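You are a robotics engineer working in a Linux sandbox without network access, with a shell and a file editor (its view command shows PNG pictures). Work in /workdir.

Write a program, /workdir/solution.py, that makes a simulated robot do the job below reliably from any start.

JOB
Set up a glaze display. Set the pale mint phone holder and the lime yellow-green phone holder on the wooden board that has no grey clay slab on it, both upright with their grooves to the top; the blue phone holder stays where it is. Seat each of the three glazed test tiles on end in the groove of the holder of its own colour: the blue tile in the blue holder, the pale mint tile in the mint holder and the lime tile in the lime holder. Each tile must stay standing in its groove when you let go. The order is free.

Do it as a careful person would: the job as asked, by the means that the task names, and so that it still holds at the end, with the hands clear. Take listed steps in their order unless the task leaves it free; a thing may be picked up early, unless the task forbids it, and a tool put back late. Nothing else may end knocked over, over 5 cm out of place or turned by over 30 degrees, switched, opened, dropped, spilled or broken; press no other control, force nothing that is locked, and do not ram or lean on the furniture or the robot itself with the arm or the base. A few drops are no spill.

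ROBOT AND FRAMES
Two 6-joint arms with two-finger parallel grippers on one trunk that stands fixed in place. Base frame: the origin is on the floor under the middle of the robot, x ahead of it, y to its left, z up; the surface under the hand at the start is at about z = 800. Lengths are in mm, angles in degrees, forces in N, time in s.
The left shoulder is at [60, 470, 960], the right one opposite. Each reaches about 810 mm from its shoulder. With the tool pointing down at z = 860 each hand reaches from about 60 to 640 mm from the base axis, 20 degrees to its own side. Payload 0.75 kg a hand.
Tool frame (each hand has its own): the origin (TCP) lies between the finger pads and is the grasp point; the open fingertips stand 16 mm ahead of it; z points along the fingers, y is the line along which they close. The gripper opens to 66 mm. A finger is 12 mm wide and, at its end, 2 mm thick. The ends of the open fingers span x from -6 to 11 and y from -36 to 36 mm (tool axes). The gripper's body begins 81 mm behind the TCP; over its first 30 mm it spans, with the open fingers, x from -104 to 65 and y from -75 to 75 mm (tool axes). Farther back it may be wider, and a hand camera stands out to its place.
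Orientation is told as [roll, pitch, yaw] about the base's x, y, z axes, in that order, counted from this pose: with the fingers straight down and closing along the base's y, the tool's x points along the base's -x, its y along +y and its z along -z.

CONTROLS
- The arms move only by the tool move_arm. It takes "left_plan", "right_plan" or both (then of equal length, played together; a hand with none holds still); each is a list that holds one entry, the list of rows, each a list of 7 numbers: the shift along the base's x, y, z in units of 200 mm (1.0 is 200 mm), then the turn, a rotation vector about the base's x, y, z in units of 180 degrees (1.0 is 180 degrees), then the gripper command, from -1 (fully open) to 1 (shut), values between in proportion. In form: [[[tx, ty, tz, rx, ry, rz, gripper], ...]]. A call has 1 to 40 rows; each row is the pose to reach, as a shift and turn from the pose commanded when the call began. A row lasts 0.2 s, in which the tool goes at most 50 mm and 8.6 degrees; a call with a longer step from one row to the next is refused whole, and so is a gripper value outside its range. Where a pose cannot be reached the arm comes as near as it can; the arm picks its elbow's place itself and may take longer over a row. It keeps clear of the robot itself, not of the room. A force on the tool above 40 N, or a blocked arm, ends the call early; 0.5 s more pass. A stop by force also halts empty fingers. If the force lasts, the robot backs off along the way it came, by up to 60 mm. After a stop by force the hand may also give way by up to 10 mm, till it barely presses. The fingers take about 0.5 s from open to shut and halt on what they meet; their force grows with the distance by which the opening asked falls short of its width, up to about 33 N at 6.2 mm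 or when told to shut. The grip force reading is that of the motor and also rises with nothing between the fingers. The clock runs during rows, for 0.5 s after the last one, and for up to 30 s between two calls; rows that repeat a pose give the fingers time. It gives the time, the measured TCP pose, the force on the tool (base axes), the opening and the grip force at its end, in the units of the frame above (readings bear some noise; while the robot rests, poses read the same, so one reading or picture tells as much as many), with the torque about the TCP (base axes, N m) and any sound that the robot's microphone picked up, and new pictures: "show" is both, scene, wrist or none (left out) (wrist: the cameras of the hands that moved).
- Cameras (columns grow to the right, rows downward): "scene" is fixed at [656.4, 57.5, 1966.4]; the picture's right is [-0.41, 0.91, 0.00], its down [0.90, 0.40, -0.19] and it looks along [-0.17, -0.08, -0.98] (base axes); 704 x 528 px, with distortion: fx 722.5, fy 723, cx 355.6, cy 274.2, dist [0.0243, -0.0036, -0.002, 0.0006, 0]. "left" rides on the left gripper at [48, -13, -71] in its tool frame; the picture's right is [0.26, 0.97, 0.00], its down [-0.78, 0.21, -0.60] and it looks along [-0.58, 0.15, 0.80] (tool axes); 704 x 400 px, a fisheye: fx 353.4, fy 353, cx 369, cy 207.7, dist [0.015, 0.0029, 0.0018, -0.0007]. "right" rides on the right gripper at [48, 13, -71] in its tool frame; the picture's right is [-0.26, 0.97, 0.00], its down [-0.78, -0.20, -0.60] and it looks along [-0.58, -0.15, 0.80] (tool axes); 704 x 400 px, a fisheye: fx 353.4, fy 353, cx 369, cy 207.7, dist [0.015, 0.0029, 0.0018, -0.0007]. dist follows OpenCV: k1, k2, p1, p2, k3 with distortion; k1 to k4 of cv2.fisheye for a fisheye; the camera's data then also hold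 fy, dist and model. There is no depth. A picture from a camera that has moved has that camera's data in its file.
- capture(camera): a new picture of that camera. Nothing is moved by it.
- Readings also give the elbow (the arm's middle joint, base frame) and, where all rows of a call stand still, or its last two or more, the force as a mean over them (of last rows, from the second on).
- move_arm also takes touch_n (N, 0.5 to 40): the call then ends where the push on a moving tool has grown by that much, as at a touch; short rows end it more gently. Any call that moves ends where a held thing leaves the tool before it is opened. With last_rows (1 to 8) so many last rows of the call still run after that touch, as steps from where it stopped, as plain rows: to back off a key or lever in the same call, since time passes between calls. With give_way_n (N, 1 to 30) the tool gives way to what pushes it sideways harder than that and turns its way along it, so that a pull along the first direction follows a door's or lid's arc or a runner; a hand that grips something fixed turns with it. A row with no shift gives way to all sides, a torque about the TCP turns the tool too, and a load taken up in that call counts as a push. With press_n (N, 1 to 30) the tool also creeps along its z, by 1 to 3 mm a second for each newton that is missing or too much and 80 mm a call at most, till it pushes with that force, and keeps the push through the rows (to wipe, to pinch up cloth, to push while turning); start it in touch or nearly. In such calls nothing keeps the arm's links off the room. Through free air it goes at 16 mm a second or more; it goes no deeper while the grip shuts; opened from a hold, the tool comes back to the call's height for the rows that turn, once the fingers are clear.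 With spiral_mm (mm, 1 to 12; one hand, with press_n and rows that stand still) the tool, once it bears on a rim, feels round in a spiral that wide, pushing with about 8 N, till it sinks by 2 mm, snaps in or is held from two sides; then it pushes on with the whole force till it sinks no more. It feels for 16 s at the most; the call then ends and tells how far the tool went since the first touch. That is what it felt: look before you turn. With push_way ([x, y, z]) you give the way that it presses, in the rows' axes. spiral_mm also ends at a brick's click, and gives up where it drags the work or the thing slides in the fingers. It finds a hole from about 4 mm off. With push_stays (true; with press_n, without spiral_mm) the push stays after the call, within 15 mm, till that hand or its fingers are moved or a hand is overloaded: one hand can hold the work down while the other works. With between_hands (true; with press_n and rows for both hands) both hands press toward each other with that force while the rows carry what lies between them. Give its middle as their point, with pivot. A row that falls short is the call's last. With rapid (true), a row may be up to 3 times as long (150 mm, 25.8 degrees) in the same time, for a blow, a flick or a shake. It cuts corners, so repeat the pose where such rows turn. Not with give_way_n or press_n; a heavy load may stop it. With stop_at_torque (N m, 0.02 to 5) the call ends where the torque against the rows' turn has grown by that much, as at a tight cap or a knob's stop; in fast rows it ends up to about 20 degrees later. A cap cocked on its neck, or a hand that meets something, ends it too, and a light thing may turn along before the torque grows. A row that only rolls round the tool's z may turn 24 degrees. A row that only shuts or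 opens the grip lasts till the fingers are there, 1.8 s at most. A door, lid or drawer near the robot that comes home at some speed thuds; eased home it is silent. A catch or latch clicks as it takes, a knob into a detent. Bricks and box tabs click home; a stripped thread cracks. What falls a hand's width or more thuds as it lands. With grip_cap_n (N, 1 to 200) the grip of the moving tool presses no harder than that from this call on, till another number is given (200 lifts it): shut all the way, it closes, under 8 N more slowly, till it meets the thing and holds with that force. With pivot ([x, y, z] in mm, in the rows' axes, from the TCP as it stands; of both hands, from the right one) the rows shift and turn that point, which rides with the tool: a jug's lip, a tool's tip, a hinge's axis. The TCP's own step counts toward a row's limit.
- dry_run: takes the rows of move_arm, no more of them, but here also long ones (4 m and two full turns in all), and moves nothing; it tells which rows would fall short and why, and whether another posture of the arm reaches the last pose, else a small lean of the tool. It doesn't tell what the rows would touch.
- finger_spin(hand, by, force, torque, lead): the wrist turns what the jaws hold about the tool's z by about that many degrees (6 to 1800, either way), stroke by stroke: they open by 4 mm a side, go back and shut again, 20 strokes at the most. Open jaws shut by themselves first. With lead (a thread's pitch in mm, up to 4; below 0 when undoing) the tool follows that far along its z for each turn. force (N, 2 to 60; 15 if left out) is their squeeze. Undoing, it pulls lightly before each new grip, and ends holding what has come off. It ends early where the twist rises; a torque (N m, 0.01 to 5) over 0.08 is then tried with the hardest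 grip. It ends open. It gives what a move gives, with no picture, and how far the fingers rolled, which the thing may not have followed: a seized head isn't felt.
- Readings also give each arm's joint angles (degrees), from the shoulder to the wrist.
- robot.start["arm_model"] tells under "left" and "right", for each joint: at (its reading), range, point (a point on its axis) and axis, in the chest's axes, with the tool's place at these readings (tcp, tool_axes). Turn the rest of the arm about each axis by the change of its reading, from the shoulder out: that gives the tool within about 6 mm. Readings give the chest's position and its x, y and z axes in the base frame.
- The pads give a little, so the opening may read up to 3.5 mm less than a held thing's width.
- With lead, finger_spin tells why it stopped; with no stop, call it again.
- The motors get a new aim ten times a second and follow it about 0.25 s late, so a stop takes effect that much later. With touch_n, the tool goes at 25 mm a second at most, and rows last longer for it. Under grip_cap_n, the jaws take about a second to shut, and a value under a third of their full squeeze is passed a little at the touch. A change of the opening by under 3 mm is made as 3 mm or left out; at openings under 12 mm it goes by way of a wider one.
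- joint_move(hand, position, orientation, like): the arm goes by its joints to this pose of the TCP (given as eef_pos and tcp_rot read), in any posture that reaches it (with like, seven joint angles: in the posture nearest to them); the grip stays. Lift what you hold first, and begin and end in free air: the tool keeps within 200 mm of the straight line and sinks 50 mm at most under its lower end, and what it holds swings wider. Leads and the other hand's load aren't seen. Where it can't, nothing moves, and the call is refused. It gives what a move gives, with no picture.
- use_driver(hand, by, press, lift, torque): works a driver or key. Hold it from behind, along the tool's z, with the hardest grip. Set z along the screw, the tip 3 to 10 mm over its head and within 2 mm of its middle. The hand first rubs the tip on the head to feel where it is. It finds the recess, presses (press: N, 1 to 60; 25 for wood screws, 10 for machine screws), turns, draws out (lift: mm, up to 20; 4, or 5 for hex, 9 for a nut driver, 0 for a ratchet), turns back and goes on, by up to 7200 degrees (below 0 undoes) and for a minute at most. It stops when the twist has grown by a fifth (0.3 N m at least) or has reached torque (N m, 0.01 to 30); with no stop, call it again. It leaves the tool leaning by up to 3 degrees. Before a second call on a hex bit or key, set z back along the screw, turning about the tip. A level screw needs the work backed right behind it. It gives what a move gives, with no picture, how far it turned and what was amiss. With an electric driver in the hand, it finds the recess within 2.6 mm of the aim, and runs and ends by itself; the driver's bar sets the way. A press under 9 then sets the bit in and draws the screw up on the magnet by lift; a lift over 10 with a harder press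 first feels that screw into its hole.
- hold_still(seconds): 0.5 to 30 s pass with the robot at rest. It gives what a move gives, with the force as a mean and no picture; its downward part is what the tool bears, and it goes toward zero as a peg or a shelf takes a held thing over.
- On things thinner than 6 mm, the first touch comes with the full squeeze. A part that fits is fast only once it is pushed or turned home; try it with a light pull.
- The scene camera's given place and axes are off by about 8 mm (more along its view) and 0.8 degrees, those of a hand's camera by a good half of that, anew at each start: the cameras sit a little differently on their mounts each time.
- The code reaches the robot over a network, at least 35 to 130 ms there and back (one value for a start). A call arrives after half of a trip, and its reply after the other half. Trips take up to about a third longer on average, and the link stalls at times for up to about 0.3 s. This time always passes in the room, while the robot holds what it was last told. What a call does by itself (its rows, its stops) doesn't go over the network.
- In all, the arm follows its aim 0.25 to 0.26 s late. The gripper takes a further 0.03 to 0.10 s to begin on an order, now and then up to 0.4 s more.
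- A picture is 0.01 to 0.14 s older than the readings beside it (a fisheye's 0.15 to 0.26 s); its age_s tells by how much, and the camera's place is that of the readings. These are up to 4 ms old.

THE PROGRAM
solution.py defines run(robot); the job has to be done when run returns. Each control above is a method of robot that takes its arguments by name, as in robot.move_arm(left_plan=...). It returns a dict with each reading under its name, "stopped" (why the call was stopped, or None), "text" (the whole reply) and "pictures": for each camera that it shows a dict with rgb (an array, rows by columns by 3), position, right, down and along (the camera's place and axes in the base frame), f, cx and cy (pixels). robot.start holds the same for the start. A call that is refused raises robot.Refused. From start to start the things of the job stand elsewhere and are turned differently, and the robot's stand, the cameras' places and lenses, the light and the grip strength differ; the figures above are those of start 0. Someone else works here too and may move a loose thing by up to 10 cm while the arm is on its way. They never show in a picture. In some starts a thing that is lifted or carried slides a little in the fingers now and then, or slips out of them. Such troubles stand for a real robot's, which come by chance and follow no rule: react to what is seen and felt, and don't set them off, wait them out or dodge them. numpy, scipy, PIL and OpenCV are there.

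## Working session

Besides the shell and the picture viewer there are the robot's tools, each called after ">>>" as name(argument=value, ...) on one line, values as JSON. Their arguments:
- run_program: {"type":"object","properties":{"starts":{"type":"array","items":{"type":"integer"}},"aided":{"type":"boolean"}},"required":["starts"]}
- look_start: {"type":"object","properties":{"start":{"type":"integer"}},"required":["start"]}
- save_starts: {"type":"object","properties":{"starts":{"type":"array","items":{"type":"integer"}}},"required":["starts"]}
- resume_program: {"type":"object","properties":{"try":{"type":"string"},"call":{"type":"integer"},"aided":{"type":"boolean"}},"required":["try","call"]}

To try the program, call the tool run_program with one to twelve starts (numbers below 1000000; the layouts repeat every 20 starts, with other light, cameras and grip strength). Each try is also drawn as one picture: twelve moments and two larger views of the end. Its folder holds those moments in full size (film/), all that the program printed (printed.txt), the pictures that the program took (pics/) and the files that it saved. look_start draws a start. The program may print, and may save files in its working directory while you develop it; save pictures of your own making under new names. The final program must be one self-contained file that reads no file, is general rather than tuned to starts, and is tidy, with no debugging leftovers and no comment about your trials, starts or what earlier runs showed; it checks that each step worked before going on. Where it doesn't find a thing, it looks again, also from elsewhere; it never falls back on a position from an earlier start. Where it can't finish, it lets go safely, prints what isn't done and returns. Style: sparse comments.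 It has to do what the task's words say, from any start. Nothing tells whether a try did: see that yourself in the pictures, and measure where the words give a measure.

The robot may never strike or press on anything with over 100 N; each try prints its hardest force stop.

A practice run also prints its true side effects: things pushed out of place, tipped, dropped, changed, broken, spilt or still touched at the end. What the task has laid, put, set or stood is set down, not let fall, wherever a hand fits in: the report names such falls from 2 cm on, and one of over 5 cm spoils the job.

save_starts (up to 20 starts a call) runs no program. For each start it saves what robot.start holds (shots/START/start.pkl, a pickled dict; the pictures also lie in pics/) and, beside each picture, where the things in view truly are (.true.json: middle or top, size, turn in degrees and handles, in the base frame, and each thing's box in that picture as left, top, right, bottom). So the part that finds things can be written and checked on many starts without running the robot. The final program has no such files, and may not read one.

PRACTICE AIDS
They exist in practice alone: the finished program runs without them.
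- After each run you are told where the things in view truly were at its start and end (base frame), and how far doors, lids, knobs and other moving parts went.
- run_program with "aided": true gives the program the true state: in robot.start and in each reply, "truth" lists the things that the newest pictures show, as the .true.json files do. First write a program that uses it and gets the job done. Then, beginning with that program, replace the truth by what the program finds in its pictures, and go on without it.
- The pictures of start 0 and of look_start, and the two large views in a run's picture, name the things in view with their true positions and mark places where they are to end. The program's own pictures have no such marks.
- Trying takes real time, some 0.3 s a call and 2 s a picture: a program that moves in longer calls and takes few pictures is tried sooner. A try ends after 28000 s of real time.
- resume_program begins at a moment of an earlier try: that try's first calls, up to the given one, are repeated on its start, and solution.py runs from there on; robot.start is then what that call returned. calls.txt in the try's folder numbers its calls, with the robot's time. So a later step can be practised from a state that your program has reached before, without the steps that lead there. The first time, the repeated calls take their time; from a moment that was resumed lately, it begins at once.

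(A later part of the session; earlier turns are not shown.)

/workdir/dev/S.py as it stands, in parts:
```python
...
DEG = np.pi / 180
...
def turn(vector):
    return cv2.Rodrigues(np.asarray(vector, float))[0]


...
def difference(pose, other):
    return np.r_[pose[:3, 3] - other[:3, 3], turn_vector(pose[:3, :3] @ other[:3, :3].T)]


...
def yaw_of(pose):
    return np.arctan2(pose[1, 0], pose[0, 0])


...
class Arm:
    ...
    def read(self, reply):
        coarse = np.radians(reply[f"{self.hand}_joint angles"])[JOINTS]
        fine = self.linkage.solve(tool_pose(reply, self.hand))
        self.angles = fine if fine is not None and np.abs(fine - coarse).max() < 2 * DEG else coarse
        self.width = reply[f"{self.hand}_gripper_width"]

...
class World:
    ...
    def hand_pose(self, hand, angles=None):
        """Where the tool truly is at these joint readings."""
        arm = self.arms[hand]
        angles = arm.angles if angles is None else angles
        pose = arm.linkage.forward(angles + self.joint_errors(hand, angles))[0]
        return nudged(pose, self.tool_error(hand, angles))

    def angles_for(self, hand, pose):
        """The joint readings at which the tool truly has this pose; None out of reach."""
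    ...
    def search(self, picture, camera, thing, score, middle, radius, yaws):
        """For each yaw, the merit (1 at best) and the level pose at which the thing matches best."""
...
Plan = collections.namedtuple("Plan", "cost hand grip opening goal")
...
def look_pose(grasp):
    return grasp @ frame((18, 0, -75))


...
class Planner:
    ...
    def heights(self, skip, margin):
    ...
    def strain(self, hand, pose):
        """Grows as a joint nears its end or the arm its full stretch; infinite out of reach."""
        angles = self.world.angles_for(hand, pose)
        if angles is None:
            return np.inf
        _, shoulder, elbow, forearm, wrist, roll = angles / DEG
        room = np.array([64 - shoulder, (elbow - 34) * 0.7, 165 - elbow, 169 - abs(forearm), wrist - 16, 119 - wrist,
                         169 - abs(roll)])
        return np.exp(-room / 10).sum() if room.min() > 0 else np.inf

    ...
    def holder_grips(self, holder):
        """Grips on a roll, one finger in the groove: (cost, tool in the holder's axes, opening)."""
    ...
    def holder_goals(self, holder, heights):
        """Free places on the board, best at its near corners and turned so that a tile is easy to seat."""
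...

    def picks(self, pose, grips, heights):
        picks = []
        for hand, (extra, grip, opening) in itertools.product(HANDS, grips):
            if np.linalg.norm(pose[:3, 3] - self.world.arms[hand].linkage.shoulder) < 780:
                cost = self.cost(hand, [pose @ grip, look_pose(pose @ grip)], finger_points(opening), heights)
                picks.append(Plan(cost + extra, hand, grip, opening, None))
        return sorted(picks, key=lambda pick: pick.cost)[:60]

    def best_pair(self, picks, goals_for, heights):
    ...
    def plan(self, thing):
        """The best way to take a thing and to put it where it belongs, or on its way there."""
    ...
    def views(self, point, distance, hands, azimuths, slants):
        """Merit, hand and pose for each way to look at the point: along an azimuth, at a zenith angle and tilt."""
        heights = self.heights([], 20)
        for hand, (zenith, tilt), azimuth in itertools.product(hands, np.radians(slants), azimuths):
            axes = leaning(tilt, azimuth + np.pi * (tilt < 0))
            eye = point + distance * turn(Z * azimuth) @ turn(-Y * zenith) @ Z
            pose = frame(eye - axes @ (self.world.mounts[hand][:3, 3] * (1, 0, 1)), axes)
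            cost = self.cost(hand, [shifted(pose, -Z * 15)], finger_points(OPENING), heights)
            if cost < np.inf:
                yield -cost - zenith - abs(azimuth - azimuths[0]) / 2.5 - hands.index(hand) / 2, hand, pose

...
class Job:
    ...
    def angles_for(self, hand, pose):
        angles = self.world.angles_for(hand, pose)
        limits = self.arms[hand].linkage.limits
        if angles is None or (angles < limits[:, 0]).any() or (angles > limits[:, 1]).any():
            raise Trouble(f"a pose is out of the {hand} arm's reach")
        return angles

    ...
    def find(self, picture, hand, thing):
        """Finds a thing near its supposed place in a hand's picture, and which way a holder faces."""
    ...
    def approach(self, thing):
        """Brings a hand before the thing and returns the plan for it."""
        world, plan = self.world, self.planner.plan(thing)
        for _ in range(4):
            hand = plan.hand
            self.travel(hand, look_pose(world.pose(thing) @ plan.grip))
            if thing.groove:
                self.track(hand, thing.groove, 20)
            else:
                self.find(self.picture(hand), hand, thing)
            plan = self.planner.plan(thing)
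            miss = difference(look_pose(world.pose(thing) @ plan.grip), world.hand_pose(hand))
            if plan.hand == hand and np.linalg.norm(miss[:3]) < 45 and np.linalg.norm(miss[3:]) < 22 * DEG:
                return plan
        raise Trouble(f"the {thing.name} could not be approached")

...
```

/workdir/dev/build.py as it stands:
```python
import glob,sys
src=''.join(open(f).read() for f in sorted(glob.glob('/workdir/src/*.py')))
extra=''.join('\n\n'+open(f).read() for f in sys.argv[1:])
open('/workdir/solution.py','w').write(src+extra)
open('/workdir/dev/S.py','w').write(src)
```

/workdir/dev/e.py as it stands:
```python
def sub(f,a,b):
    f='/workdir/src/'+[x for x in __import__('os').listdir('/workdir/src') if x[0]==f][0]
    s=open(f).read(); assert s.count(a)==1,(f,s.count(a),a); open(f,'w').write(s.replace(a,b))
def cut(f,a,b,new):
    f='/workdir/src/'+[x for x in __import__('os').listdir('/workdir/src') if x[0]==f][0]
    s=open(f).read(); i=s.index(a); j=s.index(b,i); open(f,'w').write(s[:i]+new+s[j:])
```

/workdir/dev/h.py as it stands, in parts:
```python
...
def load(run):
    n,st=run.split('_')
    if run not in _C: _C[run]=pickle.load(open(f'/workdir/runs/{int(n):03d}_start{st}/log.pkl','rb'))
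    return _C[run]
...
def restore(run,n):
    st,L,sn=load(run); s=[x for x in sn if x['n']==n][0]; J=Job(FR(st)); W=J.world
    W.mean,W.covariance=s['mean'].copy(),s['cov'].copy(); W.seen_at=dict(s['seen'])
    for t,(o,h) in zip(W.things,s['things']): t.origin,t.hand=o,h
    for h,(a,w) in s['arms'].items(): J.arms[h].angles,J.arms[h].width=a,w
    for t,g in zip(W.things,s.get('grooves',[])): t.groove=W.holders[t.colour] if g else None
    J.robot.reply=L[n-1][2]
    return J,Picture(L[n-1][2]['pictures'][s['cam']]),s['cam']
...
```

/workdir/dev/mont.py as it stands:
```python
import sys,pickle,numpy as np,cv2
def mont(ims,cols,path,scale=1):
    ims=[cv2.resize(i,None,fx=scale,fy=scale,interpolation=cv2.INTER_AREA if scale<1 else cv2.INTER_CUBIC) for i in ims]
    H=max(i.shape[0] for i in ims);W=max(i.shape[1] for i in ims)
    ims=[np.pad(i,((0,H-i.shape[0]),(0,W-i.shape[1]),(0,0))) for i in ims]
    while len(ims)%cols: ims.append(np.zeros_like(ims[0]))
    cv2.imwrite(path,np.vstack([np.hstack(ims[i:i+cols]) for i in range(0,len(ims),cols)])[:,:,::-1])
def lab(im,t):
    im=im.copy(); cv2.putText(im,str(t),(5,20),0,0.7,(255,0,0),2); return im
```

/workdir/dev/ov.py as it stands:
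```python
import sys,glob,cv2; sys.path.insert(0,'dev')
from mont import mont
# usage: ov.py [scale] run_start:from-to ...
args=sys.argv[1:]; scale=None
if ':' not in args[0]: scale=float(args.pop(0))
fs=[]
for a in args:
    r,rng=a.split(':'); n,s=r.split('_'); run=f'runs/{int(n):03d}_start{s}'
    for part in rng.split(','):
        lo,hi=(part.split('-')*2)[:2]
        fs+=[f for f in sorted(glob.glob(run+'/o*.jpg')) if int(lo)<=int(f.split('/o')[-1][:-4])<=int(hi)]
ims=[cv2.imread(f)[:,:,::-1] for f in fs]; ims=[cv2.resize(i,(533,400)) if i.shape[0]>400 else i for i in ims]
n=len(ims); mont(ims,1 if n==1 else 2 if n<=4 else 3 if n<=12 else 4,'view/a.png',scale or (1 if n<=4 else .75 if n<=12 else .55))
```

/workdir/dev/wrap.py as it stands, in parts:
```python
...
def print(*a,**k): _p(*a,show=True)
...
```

```bash
cd /workdir && cat > dev/q5.py <<'E'
from h import *
run=sys.argv[1]; col=sys.argv[2]
st,L,sn=load(run)
for n in map(int,sys.argv[3:]):
    J,pic,cam=restore(run,n); W=J.world; P=J.planner; t=W.holders[col]
    s=[x for x in sn if x['n']==n][0]; P.clutter=np.unpackbits(s['clutter'])[:P.clutter.size].reshape(P.clutter.shape)
    if cam!='scene': J.find(pic,cam,t)
    pose,H=W.pose(t),P.heights([t],5); print(n,pose[:3,3],yaw_of(pose)/DEG)
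    goals=P.holder_goals(t,H); out=[]
    for pk in P.picks(pose,P.holder_grips(t),H):
        if pk.cost==np.inf: break
        b=P.best_pair([pk],lambda g:goals,H)
        if b.hand: out.append((b.cost,pk.cost,pk.hand,(pose@pk.grip)[:3,2],(W.angles_for(pk.hand,pose@pk.grip)/DEG).round(),round(yaw_of(b.goal)/DEG),pk.opening))
    out.sort(key=lambda o:o[0])
    for o in out[:7]: print('   %.2f %.2f'%o[:2],*o[2:])
E
python dev/q5.py 24_10 mint 23; python dev/q5.py 24_8 lime 46 49 53 55 58; sed -n '/set_holder lime/,/recover/p' runs/024_start8/log.txt | grep "choose\|lime holder  " | head -8| cut -c1-150
```

```text
23 [636.62 207.88 799.99] -127.87793809601685
   6.33 2.94 left [ 0.27 -0.04 -0.96] [ 24.  62.  34.  -5.  71. -14.] -180 55.0
   6.43 3.24 left [ 0.34  0.05 -0.94] [ 26.  60.  39. -13.  67. -10.] -180 55.0
   6.96 3.95 left [ 0.37 -0.29 -0.88] [ 25.  48.  65.   9.  42. -19.] -180 37.5
   7.16 4.15 left [ 0.37 -0.29 -0.88] [ 25.  47.  68.   9.  40. 160.] -180 37.5
   7.38 4.31 left [ 0.29 -0.38 -0.87] [ 22.  49.  62.  20.  47. -26.] -180 37.5
   7.42 4.30 left [ 0.45 -0.19 -0.87] [ 28.  47.  67.  -4.  39. -10.] -180 37.5
   7.59 4.38 left [ 0.37 -0.29 -0.88] [ 20.  50.  61.  12.  45. 154.] -180 55.0
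46 [ 532.3  -321.49  799.99] 50.25104959956996
   2.56 0.17 right [ 0.19 -0.15 -0.97] [  22.   31.   92.  -15.   49. -109.] 180 50.0
   2.74 0.36 right [ 0.36 -0.3  -0.88] [ 27.  30.  98. -36.  44. -88.] 180 50.0
   2.83 0.25 right [-0. -0. -1.] [16. 35. 82.  1. 60. 55.] 180 50.0
   2.89 0.50 right [ 0.19 -0.15 -0.97] [ 21.  31.  91. -15.  49.  70.] 180 50.0
   2.97 0.55 right [ 0.1  -0.26 -0.96] [  23.   35.   84.  -17.   60. -109.] 180 50.0
   3.05 0.55 right [ 0.27 -0.05 -0.96] [  20.   27.   99.  -12.   38. -111.] 180 50.0
   3.13 0.71 right [-0.09 -0.11 -0.99] [18. 40. 74. -4. 70. 59.] 180 50.0
49 [ 531.89 -320.38  799.99] 142.74429863083242
   4.45 1.80 right [ 0.35  0.04 -0.94] [ 17.  28.  98.  -6.  31. 148.] 180 50.0
   4.48 2.07 right [ 0.39  0.51 -0.77] [  5.  29. 106.  64.  29. -98.] 180 50.0
   4.49 1.90 right [ 0.35  0.04 -0.94] [ 18.  29.  97.  -6.  32. -31.] 180 50.0
   4.51 2.13 right [ 0.21 -0.16 -0.97] [ 21.  35.  84. -15.  51. -22.] 180 50.0
   4.54 1.94 right [ 0.47  0.45 -0.76] [  6.  27. 111.  73.  21.  68.] 180 50.0
   4.61 2.01 right [ 0.38  0.3  -0.87] [ 11.  27. 103.  30.  24. -66.] 180 50.0
   5.10 2.74 right [-0.  0. -1.] [ 21.  35.  83.   1.  59. -31.] 180 36.0
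53 [ 529.29 -318.45  799.99] 142.3687471373583
   3.47 1.09 right [ 0.39  0.51 -0.77] [  5.  29. 107.  66.  29.  80.] 180 50.0
   3.73 1.38 right [ 0.2  -0.16 -0.97] [ 22.  35.  85. -15.  51. -21.] 180 50.0
   3.91 1.34 right [ 0.38  0.3  -0.87] [ 11.  27. 105.  32.  22. 112.] 180 50.0
   4.47 2.09 right [ 0.39  0.51 -0.77] [  5.  29. 106.  64.  29. -98.] 180 50.0
   4.47 1.90 right [ 0.35  0.04 -0.94] [ 18.  29.  98.  -7.  31. -30.] 180 50.0
   4.49 1.85 right [ 0.35  0.04 -0.94] [ 18.  28.  99.  -6.  30. 150.] 180 50.0
   4.59 2.01 right [ 0.48  0.44 -0.76] [  7.  27. 111.  74.  21.  68.] 180 50.0
55 [ 531.43 -323.27  799.97] 141.99882826751025
   4.48 2.06 right [ 0.4   0.51 -0.77] [  5.  29. 106.  64.  30. -98.] 180 50.0
   4.49 1.89 right [ 0.35  0.04 -0.94] [ 18.  29.  97.  -7.  32. -30.] 180 50.0
   4.49 1.83 right [ 0.35  0.04 -0.94] [ 17.  28.  99.  -7.  31. 150.] 180 50.0
   4.55 1.94 right [ 0.48  0.44 -0.76] [  7.  27. 111.  75.  21.  67.] 180 50.0
   4.60 2.01 right [ 0.39  0.29 -0.87] [ 11.  27. 103.  30.  24. -66.] 180 50.0
   4.75 2.33 right [ 0.26  0.11 -0.96] [ 15.  31.  93.   4.  38. -39.] 180 50.0
   5.12 2.74 right [ 0.  0. -1.] [ 21.  35.  83.   1.  59. -31.] 180 36.0
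58 [ 534.58 -317.99  800.  ] 142.41615503272357
   4.45 1.88 right [ 0.35  0.04 -0.94] [ 18.  30.  96.  -7.  32. -30.] 180 50.0
   4.51 1.93 right [ 0.48  0.44 -0.76] [  7.  28. 110.  73.  22.  69.] 180 50.0
   4.55 1.99 right [ 0.38  0.3  -0.87] [ 12.  28. 102.  30.  24. -65.] 180 50.0
   5.11 2.73 right [ 0.21 -0.16 -0.97] [ 22.  36.  83. -15.  52. -21.] 180 50.0
   5.11 2.75 right [ 0. -0. -1.] [ 21.  36.  82.   1.  60. -30.] 180 36.0
   5.13 2.80 right [ 0.15  0.19 -0.97] [ 17.  29.  97.  12.  41. 138.] 180 36.0
   5.35 2.94 right [ 0.31 -0.24 -0.92] [ 25.  34.  88. -26.  47. -11.] 180 50.0
   choose [0.49, 0.97, 0.49, 0.65]
       lime holder  [ 531.9 -320.4  820.5] yaw 142.7 tilt 0.0 z0 800.0 | err [-9.1 -7.4  0.5] yaw 142.0 tilt 0 z0 800.0 
   choose [1.0, 0.46, 0.57, 0.57]
       lime holder  [ 529.3 -318.5  820.5] yaw 142.4 tilt 0.0 z0 800.0 | err [-11.7  -5.5   0.5] yaw 142.0 tilt 0 z0 800.0 
   choose [0.97, 0.62, 0.71, 0.64]
       lime holder  [ 531.4 -323.3  820.5] yaw 142.0 tilt 0.0 z0 800.0 | err [ -9.6 -10.3   0.5] yaw 142.0 tilt 0 z0 800.0 
   choose [0.94, 0.61, 0.37, 0.57]
       lime holder  [ 534.6 -318.   820.5] yaw 142.4 tilt 0.0 z0 800.0 | err [-6.4 -5.   0.5] yaw 142.0 tilt 0 z0 800.0 
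```

```bash
cd /workdir && sed -n '/set_holder mint holder call 7/,/set_holder lime/p' runs/024_start10/log.txt | grep -v "choose\|^  *blue\|^  *lime\|fit" | cut -c1-200 | head -24; echo; grep -c "" /dev/null; for d in runs/01[0-9]* runs/02*; do grep -H "grip 0 2[0-9]\." $d/log.txt 2>/dev/null| cut -c1-80; done | head -20; cat dev/t8.py
```

```text
== set_holder mint holder call 73
   plan mint holder left cost 6.67 tool z [0.38, -0.28, -0.88] goal [440.8  47.1 812.6]
  [74] l t=153.0 n=26  miss [ 1.  -1.6  0.7] [-0.  -0.2 -0. ] q [ 22.  34.  78.  10.  43. -21.] F [2.3, -2.2, -3.0] w 65.9
       mint holder  [646.3 210.9 820. ] yaw -127.7 tilt 0.0 z0 800.0 | err [-0.7 -2.1 -0. ] yaw -127.0 tilt 0 z0 800.0 
   plan mint holder left cost 7.10 tool z [0.37, -0.29, -0.88] goal [441.   47.3 812.6]
  [76] l t=155.9 n=5  miss [-0.9 -1.2  1. ] [-0.1  0.  -0.2] q [ 24.  43.  67.   9.  45. -20.] F [1.1, -0.4, -1.2] w 37.8
       mint holder  [646.4 210.4 820. ] yaw -128.0 tilt 0.1 z0 799.9 | err [-0.6 -2.6 -0. ] yaw -127.0 tilt 0 z0 800.0 
  [78] l t=158.1 n=3  miss [-0.5  0.1 -0.6] [ 0.1  0.  -0.1] q [ 24.  49.  62.   9.  44. -20.] F [7.6, -3.0, -1.1] w 37.8
       mint holder  [646.6 210.1 820. ] yaw -128.0 tilt 0.1 z0 799.9 | err [-0.4 -2.9 -0. ] yaw -127.0 tilt 0 z0 800.0 
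  [80] grip 0 23.5 26.1
  [81] l t=162.1 n=5  miss [ 0.9 -0.8  0.5] [-0.2 -0.1 -0.1] q [ 24.  47.  60.   9.  47. -19.] F [12.8, -5.8, -1.9] w 23.5
       mint holder H [646.2 210.5 845.3] yaw -127.9 tilt 2.3 z0 823.7 | err [-1.8 -1.5  1.3] yaw -127.0 tilt 0 z0 824.0 own [ 1.3 -0.  -1.8 -0.3  2.3 -0. ]
== lay mint holder call 82
  [83] l t=166.6 n=13  miss [-1.9  1.5 -4.6] [ 0.5  0.8 -0.3] q [ 42.  35.  83.  32.  49. -68.] F [-3.0, 2.8, -4.9] w 23.5
       mint holder H [438.5  52.8 852.4] yaw 179.4 tilt 2.8 z0 830.6 | err [-2.5  4.8  2.4] yaw 180.0 tilt 4 z0 826.0 own [ 2.5 -0.3 -0.1  0.9  2.6 -0.4]
  [85] l t=169.4 n=7 PRESS miss [ 2.3 -2.5  7.1] [-0.6 -0.1 -0. ] q [ 42.  37.  84.  33.  44. -71.] F [3.7, -1.2, 9.3] w 23.5
  [87] grip 20.1 23.8 13.7
  [88] grip 26.5 26.7 0.1
  [89] grip 36.5 36.7 0.0
  [90] l t=177.5 n=7  miss [ 0.9 -2.7  4.8] [-0.6 -0.6 -0.4] q [ 40.  29.  87.  32.  48. -71.] F [10.4, -7.8, -1.6] w 36.7
       mint holder  [443.6  41.9 832. ] yaw 179.3 tilt 0.0 z0 812.0 | err [-2.4  0.9  0. ] yaw 180.0 tilt 0 z0 812.0 
== survey call 91
  [93] l t=185.8 n=30 PRESS miss [0.5 0.8 0.9] [ 0.1 -0.3 -0.1] q [-35. -12. 113.   0.  79.  -0.] F [8.9, 6.5, 0.3] w 65.6
== set_holder lime holder call 95

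0
runs/013_start4/log.txt:  [55] grip 0 21.1 33.0
runs/013_start5/log.txt:  [26] grip 0 23.5 33.1
runs/023_start4/log.txt:  [58] grip 0 21.1 32.9
runs/023_start9/log.txt:  [58] grip 0 21.3 23.0
runs/024_start10/log.txt:  [80] grip 0 23.5 26.1
from h import *
for s in (map(int,sys.argv[1:]) if sys.argv[1:] else range(20)):
    st=pickle.load(open(f'shots/{s}/start.pkl','rb')); J=Job(FR(st)); W=J.world; T=truth(json.load(open(f'shots/{s}/pics/000_scene.true.json')))
    for t in W.things: W.put(t,T[t.name],spreads((1,1,.1),(.1,.1,1)))
    pic=Picture(st['pictures']['scene']); J.fit(pic,'scene',25); J.planner.note_clutter(pic); J.planner.clutter[:int(580/2.5)]=0
    out=[]; t0=time.time()
    for h in []:
        try:
            _,p=J.planner.view(W.pose(W.board)[:3,3]-X*15,205,[h]); out.append('v%.0f'%(W.angles_for(h,p)[2]/DEG))
        except Trouble: out.append('NOVIEW')
    for t in [W.holders['mint'],W.holders['lime'],*W.tiles.values()]:
        for k in range(3):
            try:
                p=J.planner.plan(t); g=W.pose(t)@p.grip
                e=[W.angles_for(p.hand,x)[2]/DEG for x in (g,p.goal@p.grip)]
                out.append(f"{p.hand[0]} {p.cost:.1f} t{np.degrees(np.arccos(-g[2,2])):.0f} e{min(e):.0f}"+(f" {yaw_of(p.goal)/DEG:.0f}" if t.kind=='holder' else '')); W.put(t,p.goal)
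                if t.kind=='holder': break
                if tilt_of(p.goal[:3,2])>.5:
                    H=W.holders[t.colour]; seat=inverse(W.pose(H))@p.goal; side=np.sign(seat[0,2])
                    W.put(t,seat_pose(t.colour,side,(29 if side>0 else 42)*DEG),groove=H)
                    try: out[-1]+=' re%.1f'%J.planner.plan(t).cost
                    except Trouble: out[-1]+=' reNONE'
                    W.put(t,seat,groove=H)
                    V=J.planner.side_views(p.goal,[p.hand]+[x for x in HANDS if x!=p.hand])
                    az=lambda h,v:np.degrees(np.arctan(np.divide(*(inverse(p.goal)@v@W.mounts[h])[1:3,3])))
                    out[-1]+=' j'+','.join(f"{h[0]}{'L' if v[2,0]<0 else 'H'}{az(h,v):.0f}" for h,v in V)+('' if side>0 else ' SMALL')
                    break
                out[-1]+=' DETOUR'
            except Trouble as e: out.append('NONE'); break
    print(s,T["wood board"][:2,3],round(time.time()-t0,1),' | '.join(out).replace('.]',']').replace('. ',' '))
```

```bash
cd /workdir && python dev/build.py dev/wrap.py && python dev/t8.py | sed 's/ j[a-zA-Z0-9,-]*//g; s/ re[0-9.NOE]*//g' > /tmp/before.txt; cd dev; python - <<'E'
from e import *
sub('e','''        return np.exp(-room / 10).sum() if room.min() > 0 else np.inf''','''        return np.exp(-room / 10).sum() + 4 * np.exp(-room[1] / 3.5) if room.min() > 0 else np.inf''')
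sub('e','''    def picks(self, pose, grips, heights):''','''    def poised(self, hand, grasp):
        """Whether the hand already stands before this grasp."""
        miss = difference(look_pose(grasp), self.world.hand_pose(hand))
        return np.linalg.norm(miss[:3]) < 45 and np.linalg.norm(miss[3:]) < 22 * DEG

    def picks(self, pose, grips, heights):''')
sub('e','''                picks.append(Plan(cost + extra, hand, grip, opening, None))''','''                if cost < np.inf:
                    picks.append(Plan(cost + extra - self.poised(hand, pose @ grip), hand, grip, opening, None))''')
sub('f','''            miss = difference(look_pose(world.pose(thing) @ plan.grip), world.hand_pose(hand))
            if plan.hand == hand and np.linalg.norm(miss[:3]) < 45 and np.linalg.norm(miss[3:]) < 22 * DEG:
''','''            if self.planner.poised(plan.hand, world.pose(thing) @ plan.grip):
''')
E
cd ..; python dev/build.py dev/wrap.py && python dev/t8.py | sed 's/ j[a-zA-Z0-9,-]*//g; s/ re[0-9.NOE]*//g' > /tmp/after.txt; python - <<'E'
import re
a=open('/tmp/before.txt').read().splitlines(); b=open('/tmp/after.txt').read().splitlines()
for x,y in zip(a,b):
    hx,*px=re.split(r' \| |(?<=\d) (?=[lr] )',x); hy,*py=re.split(r' \| |(?<=\d) (?=[lr] )',y)
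    k=lambda p:re.sub(r' [\d.]+ t',' t',p)
    low=[p for p in py if (m:=re.search(r'e(\d+)',p)) and int(m[1])<48]
    d=[f'{p} => {q}' for p,q in zip(px,py) if k(p)!=k(q)]
    print(hx[:14],'; '.join(d),'   LOW',low if low else '', '' if len(px)==len(py) else 'LEN '+y)
E
```

```text
0 [500. -50.]      LOW  
1 [500.   0.]      LOW  
2 [500.   0.]      LOW  
3 [500.   0.]      LOW  
4 [550.   0.]      LOW  
5 [550.  50.]      LOW  
6 [500.   0.]      LOW  
7 [550.   0.]      LOW  
8 [500. -50.]      LOW  
9 [500.   0.]      LOW  
10 [500. -50.]     LOW ['l 6.9 t20 e42 180'] 
11 [500.   0.]     LOW  
12 [550. -50.]     LOW  
13 [500.   0.]     LOW  
14 [500. -50.] r 2.8 t0 e70 180 => r 2.8 t14 e81 180    LOW  
15 [500.   0.]     LOW  
16 [500.   0.]     LOW  
17 [500.  50.]     LOW  
18 [500.   0.] l 5.0 t28 e56 90 => l 5.1 t29 e66 90    LOW  
19 [550.   0.]     LOW  
```

>>> run_program(starts=[38,39,31,32,25], aided=true)

```text
start 38: the program ran to its end; ended at 462 s after 225 calls; force stops 0; side effects: none; picture: runs/025_start38/film.png
truly, at the start (base frame, mm): mint phone holder middle [623.0, 272.0, 820.0], turned 122.0 degrees; ware board top [500.0, 0.0, 812.0], turned -90.0 degrees; lime green phone holder middle [525.0, -325.0, 820.0], turned 47.0 degrees; blue test tile middle [300.0, -18.0, 803.0], turned 87.0 degrees; blue phone holder groove top [500.0, 0.0, 817.0], turned -90.0 degrees; mint test tile middle [408.0, 290.0, 803.0], turned -147.0 degrees; mint phone holder groove top [619.0, 279.0, 806.0], turned 122.0 degrees; lime test tile middle [350.0, -205.0, 803.0], turned -36.0 degrees; lime green phone holder groove top [530.0, -320.0, 805.0], turned 47.0 degrees; needle tool middle [400.0, 784.0, 805.0], turned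 -90.0 degrees; blue phone holder middle [500.0, 5.0, 830.0], turned -90.0 degrees; ware board middle [500.0, 0.0, 806.0], turned -90.0 degrees; clay lump middle [587.0, 798.0, 821.0]; clay slab middle [570.0, 530.0, 815.0]; slab board middle [615.0, 530.0, 806.0], turned -90.0 degrees; wooden pottery rib middle [681.0, 879.0, 802.0], turned -15.0 degrees
truly, at the end (base frame, mm): mint phone holder middle [447.0, 95.0, 832.0], turned 90.0 degrees; ware board top [500.0, 0.0, 812.0], turned -90.0 degrees; lime green phone holder middle [445.0, -96.0, 832.0], turned -179.0 degrees; blue test tile middle [500.0, 4.0, 855.0], turned 79.0 degrees; blue phone holder groove top [500.0, 0.0, 817.0], turned -90.0 degrees; mint test tile middle [451.0, 99.0, 856.0], turned -123.0 degrees; mint phone holder groove top [447.0, 104.0, 818.0], turned 90.0 degrees; lime test tile middle [445.0, -91.0, 855.0], turned -180.0 degrees; bisque phone holder middle [550.0, -499.0, 818.0], turned -10.0 degrees; clay slab middle [570.0, 530.0, 815.0]; kiln power switch middle [567.0, -895.0, 961.0], turned to -12.0 degrees (shut -12.0, open 12.0); phone charging pad middle [630.0, -665.0, 805.0], turned -90.0 degrees; slab board middle [615.0, 530.0, 806.0], turned -90.0 degrees; kiln door latch middle [608.0, -841.0, 1198.0], turned to -0.0 degrees (shut 0.0, open 90.0); slab guide stick middle [680.0, 522.0, 815.0], turned -90.0 degrees
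truly, parts that move: kiln power switch turns from -12 (shut) to 12 (open) degrees: -12 at the start, -12 to -12 on the way, -12 at the end; banding wheel turns from 0 (shut) to 360 (open) degrees: 0 at the start, 0 to 0 on the way, 0 at the end; kiln door latch turns from 0 (shut) to 90 (open) degrees: -0 at the start, -0 to -0 on the way, -0 at the end
  [96] release blue tile est lean -0.0 at [ 1.8 -0.4 40.5] true lean 0 at [ 1. -0.] 818.0
  [103] judge blue tile lean 0 at [ 3. -2.] true [0]
  [130] release lime tile est lean -0.4 at [ 2.5 -3.  42.6] true lean 0 at [ 1.9 -3. ] 818.0
  [137] judge lime tile lean 3 at [ 0.4 -4. ] true [3]
[144] the mint tile is not where it should be
  [173] release mint tile est lean -0.2 at [ 5.7 -2.5 43.2] true lean 0 at [ 5.9 -3.1] 818.0
  [180] judge mint tile lean 30 at [-4.6 -2. ] true [31]
== straighten mint tile call 183
  [207] judge mint tile lean 0 at [ 4.5 -2. ] true [0]
  [212] judge blue tile lean 0 at [ 3. -2.] true [0]
  [217] judge lime tile lean 6 at [-0.7 -6. ] true [3]
  [222] judge mint tile lean 0 at [ 4.5 -2. ] true [0]
The display is set up.
cpu 35 calls 225 final tilts [('blue', 90), ('mint', 90), ('lime', 87)]

start 39: the program ran to its end; ended at 554 s after 264 calls; force stops 0; side effects: none; picture: runs/025_start39/film.png
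truly, at the start (base frame, mm): mint phone holder middle [587.0, 279.0, 820.0], turned -79.0 degrees; ware board top [550.0, 0.0, 812.0], turned -90.0 degrees; lime green phone holder middle [586.0, -254.0, 820.0], turned -104.0 degrees; blue test tile middle [313.0, 22.0, 803.0], turned 107.0 degrees; blue phone holder groove top [550.0, 0.0, 817.0], turned -90.0 degrees; mint test tile middle [392.0, 120.0, 803.0], turned -93.0 degrees; mint phone holder groove top [589.0, 271.0, 806.0], turned -79.0 degrees; lime test tile middle [492.0, -356.0, 803.0], turned -147.0 degrees; lime green phone holder groove top [584.0, -261.0, 805.0], turned -104.0 degrees; needle tool middle [450.0, 784.0, 805.0], turned -90.0 degrees; blue phone holder middle [550.0, 5.0, 830.0], turned -90.0 degrees; ware board middle [550.0, 0.0, 806.0], turned -90.0 degrees; clay lump middle [637.0, 798.0, 821.0]; clay slab middle [620.0, 530.0, 815.0]; slab board middle [665.0, 530.0, 806.0], turned -90.0 degrees
truly, at the end (base frame, mm): mint phone holder middle [492.0, 95.0, 832.0], turned -179.0 degrees; lime green phone holder middle [495.0, -92.0, 832.0], turned -90.0 degrees; blue test tile middle [556.0, 4.0, 855.0], turned 82.0 degrees; blue phone holder groove top [550.0, 0.0, 817.0], turned -90.0 degrees; mint test tile middle [488.0, 94.0, 856.0], turned -160.0 degrees; mint phone holder groove top [484.0, 95.0, 818.0], turned -179.0 degrees; lime test tile middle [498.0, -95.0, 855.0], turned 129.0 degrees; bisque phone holder middle [600.0, -499.0, 818.0], turned -10.0 degrees; clay slab middle [620.0, 530.0, 815.0]; kiln power switch middle [617.0, -895.0, 961.0], turned to -12.0 degrees (shut -12.0, open 12.0); phone charging pad middle [680.0, -665.0, 805.0], turned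 -90.0 degrees; slab board middle [665.0, 530.0, 806.0], turned -90.0 degrees
truly, parts that move: banding wheel turns from 0 (shut) to 360 (open) degrees: 0 at the start, 0 to 0 on the way, 0 at the end; kiln power switch turns from -12 (shut) to 12 (open) degrees: -12 at the start, -12 to -12 on the way, -12 at the end
  [101] release blue tile est lean 0.3 at [ 2.3  2.7 45.4] true lean 0 at [2. 3.] 822.0
  [107] judge blue tile lean 32 at [-9.2  4. ] true [28]
== straighten blue tile call 111
  [142] judge blue tile lean 0 at [1. 6.] true [0]
  [169] release lime tile est lean 0.0 at [ 3.4  1.3 42.6] true lean 0 at [4. 1.] 817.0
  [176] judge lime tile lean 26 at [-5.1  0. ] true [27]
== straighten lime tile call 179
  [204] judge lime tile lean 0 at [2.5 0. ] true [0]
  [233] release mint tile est lean -0.5 at [ 4.3  1.1 42. ] true lean 0 at [4.  0.9] 818.0
  [240] judge mint tile lean 0 at [4.5 0. ] true [0]
  [246] judge blue tile lean 0 at [3. 4.] true [0]
  [252] judge lime tile lean 0 at [2.5 0. ] true [0]
  [259] judge mint tile lean 0 at [6.5 2. ] true [0]
The display is set up.
cpu 38 calls 264 final tilts [('blue', 90), ('mint', 90), ('lime', 90)]

start 31: the program ran to its end; ended at 479 s after 215 calls; force stops 0; side effects: none; picture: runs/025_start31/film.png
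truly, at the start (base frame, mm): mint phone holder middle [632.0, 260.0, 820.0], turned 32.0 degrees; ware board top [500.0, 0.0, 812.0], turned -90.0 degrees; lime green phone holder middle [526.0, -358.0, 820.0], turned 164.0 degrees; blue test tile middle [280.0, -196.0, 803.0], turned -125.0 degrees; blue phone holder groove top [500.0, 0.0, 817.0], turned -90.0 degrees; mint test tile middle [355.0, 376.0, 803.0], turned -166.0 degrees; mint phone holder groove top [639.0, 264.0, 806.0], turned 32.0 degrees; lime test tile middle [319.0, -316.0, 803.0], turned -89.0 degrees; lime green phone holder groove top [519.0, -356.0, 805.0], turned 164.0 degrees; needle tool middle [400.0, 784.0, 805.0], turned -90.0 degrees; blue phone holder middle [500.0, 5.0, 830.0], turned -90.0 degrees; ware board middle [500.0, 0.0, 806.0], turned -90.0 degrees; clay lump middle [587.0, 798.0, 821.0]; clay slab middle [570.0, 530.0, 815.0]; slab board middle [615.0, 530.0, 806.0], turned -90.0 degrees; slab guide stick middle [680.0, 522.0, 815.0], turned -90.0 degrees
truly, at the end (base frame, mm): mint phone holder middle [632.0, 260.0, 820.0], turned 32.0 degrees; ware board top [500.0, 0.0, 812.0], turned -90.0 degrees; lime green phone holder middle [444.0, -98.0, 832.0], turned 180.0 degrees; blue test tile middle [502.0, 4.0, 855.0], turned -94.0 degrees; blue phone holder groove top [500.0, 0.0, 817.0], turned -90.0 degrees; mint test tile middle [355.0, 376.0, 803.0], turned -166.0 degrees; mint phone holder groove top [639.0, 264.0, 806.0], turned 32.0 degrees; lime test tile middle [442.0, -97.0, 855.0], turned 2.0 degrees; lime green phone holder groove top [437.0, -99.0, 817.0], turned 180.0 degrees; bisque phone holder middle [550.0, -499.0, 818.0], turned -10.0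 degrees; clay slab middle [570.0, 530.0, 815.0]; kiln power switch middle [567.0, -895.0, 961.0], turned to -12.0 degrees (shut -12.0, open 12.0); phone charging pad middle [630.0, -665.0, 805.0], turned -90.0 degrees; slab board middle [615.0, 530.0, 806.0], turned -90.0 degrees; slab guide stick middle [680.0, 522.0, 815.0], turned -90.0 degrees
truly, parts that move: banding wheel turns from 0 (shut) to 360 (open) degrees: 0 at the start, 0 to 0 on the way, 0 at the end; kiln power switch turns from -12 (shut) to 12 (open) degrees: -12 at the start, -12 to -12 on the way, -12 at the end
[23] the mint holder is not where it was
[30] the mint holder is not where it should be
[36] the mint holder is not where it was
[41] the mint holder is not where it was
[46] the mint holder is not where it was
[53] the mint holder is not where it should be
[61] the mint holder is not where it should be
[71] the mint holder is not where it should be
== lay blue tile call 111
  [150] release blue tile est lean 0.2 at [ 1.3  1.3 41. ] true lean 0 at [1. 2.] 817.0
  [157] judge blue tile lean 0 at [3. 2.] true [0]
[165] the lime tile is not where it should be
  [195] release lime tile est lean -0.4 at [ 2.6 -1.6 41.8] true lean 0 at [ 4. -2.] 817.0
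  [202] judge lime tile lean 3 at [ 0.4 -2. ] true [3]
  [207] judge blue tile lean 0 at [1. 2.] true [0]
  [212] judge lime tile lean 3 at [ 0.4 -2. ] true [3]
Not done: the mint holder is not on the board; the mint tile does not stand in its groove
cpu 43 calls 215 final tilts [('blue', 90), ('mint', 0), ('lime', 87)]

start 32: the program ran to its end; ended at 670 s after 327 calls; force stops 0; side effects: none; picture: runs/025_start32/film.png
truly, at the start (base frame, mm): mint phone holder middle [600.0, 159.0, 820.0], turned 1.0 degrees; ware board top [550.0, -50.0, 812.0], turned -90.0 degrees; lime green phone holder middle [555.0, -366.0, 820.0], turned 178.0 degrees; blue test tile middle [326.0, -87.0, 803.0], turned -117.0 degrees; blue phone holder groove top [550.0, -50.0, 817.0], turned -90.0 degrees; mint test tile middle [333.0, 95.0, 803.0], turned -40.0 degrees; mint phone holder groove top [608.0, 159.0, 806.0], turned 1.0 degrees; lime test tile middle [402.0, -290.0, 803.0], turned -41.0 degrees; lime green phone holder groove top [548.0, -366.0, 805.0], turned 178.0 degrees; needle tool middle [450.0, 734.0, 805.0], turned -90.0 degrees; blue phone holder middle [550.0, -45.0, 830.0], turned -90.0 degrees; ware board middle [550.0, -50.0, 806.0], turned -90.0 degrees; clay lump middle [637.0, 748.0, 821.0]; clay slab middle [620.0, 480.0, 815.0]; slab board middle [665.0, 480.0, 806.0], turned -90.0 degrees; banding wheel middle [740.0, -370.0, 854.0], turned to 0.0 degrees (shut 0.0, open 360.0)
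truly, at the end (base frame, mm): mint phone holder middle [494.0, 43.0, 832.0], turned 90.0 degrees; ware board top [550.0, -50.0, 812.0], turned -90.0 degrees; lime green phone holder middle [494.0, -147.0, 832.0], turned -180.0 degrees; blue test tile middle [551.0, -46.0, 855.0], turned -101.0 degrees; blue phone holder groove top [550.0, -50.0, 817.0], turned -90.0 degrees; mint test tile middle [497.0, 47.0, 856.0], turned 54.0 degrees; mint phone holder groove top [494.0, 51.0, 818.0], turned 90.0 degrees; lime test tile middle [492.0, -144.0, 855.0], turned -98.0 degrees; lime green phone holder groove top [487.0, -147.0, 817.0], turned -180.0 degrees; needle tool middle [450.0, 734.0, 805.0], turned -90.0 degrees; bisque phone holder middle [600.0, -549.0, 818.0], turned -10.0 degrees; clay lump middle [637.0, 748.0, 821.0]; clay slab middle [620.0, 480.0, 815.0]; phone charging pad middle [680.0, -715.0, 805.0], turned -90.0 degrees; kiln power switch middle [617.0, -945.0, 961.0], turned to -12.0 degrees (shut -12.0, open 12.0); slab board middle [665.0, 480.0, 806.0], turned -90.0 degrees
truly, parts that move: banding wheel turns from 0 (shut) to 360 (open) degrees: 0 at the start, 0 to 0 on the way, 0 at the end; kiln power switch turns from -12 (shut) to 12 (open) degrees: -12 at the start, -12 to -12 on the way, -12 at the end
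== lay blue tile call 79
  [116] release blue tile est lean 0.0 at [ 1.   0.5 41.3] true lean 0 at [1. 1.] 817.0
  [122] judge blue tile lean 0 at [5. 0.] true [0]
   !! 137 stopped in row 10 (right hand): the held thing left the tool; the commanded pose is now the measured one
[137] the right arm stopped: stopped in row 10 (right hand): the held thing left the tool; the commanded pose is now the measured one
  [164] release lime tile est lean -0.2 at [ 3.1 -1.4 42.4] true lean 0 at [ 4. -1.] 817.0
  [171] judge lime tile lean 0 at [ 4.5 -2. ] true [0]
  [197] release mint tile est lean 0.2 at [ 6.1  0.2 43.5] true lean 0 at [6. 0.] 818.0
  [204] judge mint tile lean 32 at [-4.6  0. ] true [31]
== straighten mint tile call 207
  [231] judge mint tile lean 30 at [-4.6 -2. ] true [31]
== straighten mint tile call 234
  [259] judge mint tile lean 0 at [ 4.5 -2. ] true [0]
  [265] judge blue tile lean 0 at [ 5. -2.] true [0]
  [271] judge lime tile lean 28 at [-5.2 -2. ] true [28]
== straighten lime tile call 274
  [298] judge lime tile lean 0 at [ 2.5 -2. ] true [0]
[306] the blue tile was not seen in its groove
  [314] judge blue tile lean 0 at [1. 0.] true [0]
  [319] judge lime tile lean 0 at [ 2.5 -2. ] true [0]
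  [324] judge mint tile lean 0 at [ 4.5 -2. ] true [0]
The display is set up.
cpu 54 calls 327 final tilts [('blue', 90), ('mint', 90), ('lime', 90)]

start 25: the program ran to its end; ended at 612 s after 282 calls; force stops 0; side effects: none; picture: runs/025_start25/film.png
truly, at the start (base frame, mm): mint phone holder middle [605.0, 329.0, 820.0], turned -114.0 degrees; ware board top [550.0, 50.0, 812.0], turned -90.0 degrees; lime green phone holder middle [589.0, -292.0, 820.0], turned -98.0 degrees; blue test tile middle [331.0, 1.0, 803.0], turned -53.0 degrees; blue phone holder groove top [550.0, 50.0, 817.0], turned -90.0 degrees; mint test tile middle [450.0, 281.0, 803.0], turned 83.0 degrees; mint phone holder groove top [602.0, 322.0, 806.0], turned -114.0 degrees; lime test tile middle [435.0, -334.0, 803.0], turned -102.0 degrees; lime green phone holder groove top [588.0, -299.0, 805.0], turned -98.0 degrees; needle tool middle [450.0, 834.0, 805.0], turned -90.0 degrees; clay slab middle [620.0, 580.0, 815.0]; clay lump middle [637.0, 848.0, 821.0]; blue phone holder middle [550.0, 55.0, 830.0], turned -90.0 degrees; slab board middle [665.0, 580.0, 806.0], turned -90.0 degrees; ware board middle [550.0, 50.0, 806.0], turned -90.0 degrees
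truly, at the end (base frame, mm): mint phone holder middle [496.0, 145.0, 832.0], turned -180.0 degrees; ware board top [550.0, 50.0, 812.0], turned -90.0 degrees; lime green phone holder middle [496.0, -42.0, 832.0], turned -88.0 degrees; blue test tile middle [553.0, 47.0, 855.0], turned 83.0 degrees; blue phone holder groove top [550.0, 50.0, 817.0], turned -90.0 degrees; mint test tile middle [492.0, 143.0, 856.0], turned 8.0 degrees; mint phone holder groove top [487.0, 145.0, 818.0], turned -180.0 degrees; lime test tile middle [496.0, -42.0, 855.0], turned 92.0 degrees; needle tool middle [450.0, 834.0, 805.0], turned -90.0 degrees; clay slab middle [620.0, 580.0, 815.0]; kiln power switch middle [617.0, -845.0, 961.0], turned to -12.0 degrees (shut -12.0, open 12.0); bisque phone holder middle [600.0, -449.0, 818.0], turned -10.0 degrees; slab board middle [665.0, 580.0, 806.0], turned -90.0 degrees; phone charging pad middle [680.0, -615.0, 805.0], turned -90.0 degrees; clay lump middle [637.0, 848.0, 821.0]
truly, parts that move: banding wheel turns from 0 (shut) to 360 (open) degrees: 0 at the start, 0 to 0 on the way, 0 at the end; kiln power switch turns from -12 (shut) to 12 (open) degrees: -12 at the start, -12 to -12 on the way, -12 at the end; kiln door latch turns from 0 (shut) to 90 (open) degrees: -0 at the start, -0 to -0 on the way, -0 at the end
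== lay blue tile call 82
  [118] release blue tile est lean 0.3 at [ 7.9  1.1 43. ] true lean 1 at [8. 2.] 818.0
  [125] judge blue tile lean 0 at [7. 2.] true [0]
  [152] release lime tile est lean -0.0 at [ 4.2  1.1 42.3] true lean 0 at [4. 1.] 817.0
  [159] judge lime tile lean 0 at [4.5 0. ] true [0]
  [187] release mint tile est lean -0.6 at [ 3.9  1.6 43.6] true lean 0 at [4. 1.] 819.0
  [194] judge mint tile lean 0 at [4.5 2. ] true [0]
  [199] judge blue tile lean 0 at [7. 2.] true [0]
  [204] judge lime tile lean 28 at [-5.2  0. ] true [27]
== straighten lime tile call 207
  [232] judge lime tile lean 28 at [-5.2  0. ] true [27]
== straighten lime tile call 235
  [260] judge lime tile lean 6 at [-0.7  0. ] true [3]
  [265] judge blue tile lean 0 at [5. 0.] true [0]
  [270] judge lime tile lean 3 at [ 0.4 -2. ] true [3]
  [277] judge mint tile lean 0 at [4.5 2. ] true [0]
The display is set up.
cpu 51 calls 282 final tilts [('blue', 90), ('mint', 90), ('lime', 87)]
```

```bash
cd /workdir && cat > dev/q3.py <<'E'
from h import *
st,L,sn=load(sys.argv[1]); a,b=int(sys.argv[2]),int(sys.argv[3]); c=sys.argv[4]; last=None; tm=0
for i in range(a,min(b,len(L)+1)):
    k,kw,o=L[i-1]; tm=o.get('time',tm)
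    T=o.get('truth') or []
    t=[x for x in T if x['name']==c+' test tile' and 'centre' in x]; h=[x for x in T if x['name'].startswith(c) and 'holder' in x['name'] and 'centre' in x]
    if k=='capture' and t and h:
        t,h=t[0],h[0]; q=turn(-Z*h['yaw']*DEG)@(np.array(t['centre'])-h['centre']); print(f"{i}{kw['camera'][0]} t{tm:.0f} L{90-t['tilt']} x{q[0]:.0f} y{q[1]:.0f} z{t['foot_top_z'][0]:.0f}",end=' | ')
print()
E
python dev/q3.py 25_32 160 330 lime; python dev/q3.py 25_25 150 285 lime;  python dev/q3.py 25_38 128 225 lime; python dev/q3.py 25_31 190 225 lime; python dev/ov.py 25_31:20-53
```

```text
160r t0 L0 x6 y-2 z831 | 164r t320 L0 x4 y-1 z817 | 171r t335 L0 x4 y-2 z817 | 174s t342 L0 x4 y-2 z817 | 176l t350 L0 x4 y-2 z817 | 178l t354 L0 x4 y-2 z817 | 181l t357 L0 x4 y-2 z817 | 184l t361 L0 x4 y-2 z817 | 187l t369 L0 x4 y-2 z817 | 189l t372 L0 x4 y-2 z817 | 191l t375 L0 x4 y-2 z817 | 193l t378 L0 x4 y-2 z817 | 197l t383 L28 x-5 y-2 z817 | 204l t398 L28 x-5 y-2 z817 | 207s t407 L28 x-5 y-2 z817 | 210l t417 L28 x-5 y-2 z817 | 212l t420 L28 x-5 y-2 z817 | 215l t426 L28 x-5 y-2 z817 | 231l t452 L28 x-5 y-2 z817 | 234s t461 L28 x-5 y-2 z817 | 237l t471 L28 x-5 y-2 z817 | 239l t473 L28 x-5 y-2 z817 | 242l t480 L28 x-5 y-2 z817 | 259l t508 L28 x-5 y-2 z817 | 262s t517 L28 x-5 y-2 z817 | 265r t525 L28 x-5 y-2 z817 | 269s t534 L28 x-5 y-2 z817 | 271r t541 L28 x-5 y-2 z817 | 274s t549 L28 x-5 y-2 z817 | 277r t557 L28 x-5 y-2 z817 | 279r t559 L28 x-5 y-2 z817 | 282r t566 L13 x4 y-2 z817 | 298r t591 L0 x2 y-3 z817 | 301s t599 L0 x2 y-3 z817 | 304r t607 L0 x2 y-3 z817 | 306r t610 L0 x2 y-3 z817 | 309s t618 L0 x2 y-3 z817 | 312r t627 L0 x2 y-3 z817 | 314r t630 L0 x2 y-3 z817 | 317s t638 L0 x2 y-3 z817 | 319r t646 L0 x2 y-3 z817 | 322s t653 L0 x2 y-3 z817 | 324l t661 L0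 x2 y-3 z817 | 327s t670 L0 x2 y-3 z817 | 
152r t312 L0 x4 y1 z817 | 159r t327 L0 x4 y2 z817 | 162s t336 L0 x4 y2 z817 | 165l t344 L0 x4 y2 z817 | 167l t348 L0 x4 y2 z817 | 170l t351 L0 x4 y2 z817 | 173l t355 L0 x4 y2 z817 | 176l t363 L0 x4 y2 z817 | 178l t366 L0 x4 y2 z817 | 180l t369 L0 x4 y2 z817 | 182l t371 L0 x4 y2 z817 | 187l t378 L27 x-5 y2 z817 | 194l t394 L27 x-5 y2 z817 | 197s t402 L27 x-5 y2 z817 | 199l t410 L27 x-5 y2 z817 | 202s t420 L27 x-5 y2 z817 | 204r t428 L27 x-5 y2 z817 | 207s t437 L27 x-5 y2 z817 | 210r t447 L27 x-5 y2 z817 | 212r t450 L27 x-5 y2 z817 | 215r t456 L14 x2 y2 z817 | 232r t484 L27 x-6 y2 z817 | 235s t493 L27 x-6 y2 z817 | 238r t503 L27 x-6 y2 z817 | 240r t506 L27 x-6 y2 z817 | 243r t512 L13 x3 y2 z817 | 260r t540 L3 x0 y0 z817 | 263s t549 L3 x0 y0 z817 | 265l t557 L3 x0 y0 z817 | 268s t566 L3 x0 y0 z817 | 270r t575 L3 x0 y0 z817 | 273s t584 L3 x0 y0 z817 | 277r t597 L3 x0 y0 z817 | 282s t612 L3 x0 y0 z817 | 
130r t256 L0 x2 y-3 z818 | 137r t271 L3 x-0 y-5 z817 | 140s t280 L3 x-0 y-5 z817 | 142l t286 L3 x-0 y-5 z817 | 144l t289 L3 x-0 y-5 z817 | 148s t298 L3 x-0 y-5 z817 | 150l t305 L3 x-0 y-5 z817 | 152l t308 L3 x-0 y-5 z817 | 155l t311 L3 x-0 y-5 z817 | 158l t315 L3 x-0 y-5 z817 | 161l t322 L3 x-0 y-5 z817 | 163l t325 L3 x-0 y-5 z817 | 165l t327 L3 x-0 y-5 z817 | 168l t331 L3 x-0 y-5 z817 | 173l t338 L3 x-0 y-5 z817 | 180l t353 L3 x-0 y-5 z817 | 183s t361 L3 x-0 y-5 z817 | 185l t370 L3 x-0 y-5 z817 | 187l t372 L3 x-0 y-5 z817 | 190l t378 L3 x-0 y-5 z817 | 207l t405 L3 x-0 y-5 z817 | 210s t413 L3 x-0 y-5 z817 | 212r t422 L3 x-0 y-5 z817 | 215s t431 L3 x-0 y-5 z817 | 217r t439 L3 x-0 y-5 z817 | 220s t447 L3 x-0 y-5 z817 | 222l t454 L3 x-0 y-5 z817 | 
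190r t0 L0 x8 y-2 z831 | 195r t422 L0 x4 y-2 z817 | 202r t436 L3 x2 y-1 z817 | 205s t444 L3 x2 y-1 z817 | 207r t453 L3 x2 y-1 z817 | 210s t463 L3 x2 y-1 z817 | 212r t470 L3 x2 y-1 z817 | 215s t478 L3 x2 y-1 z817 | 
```

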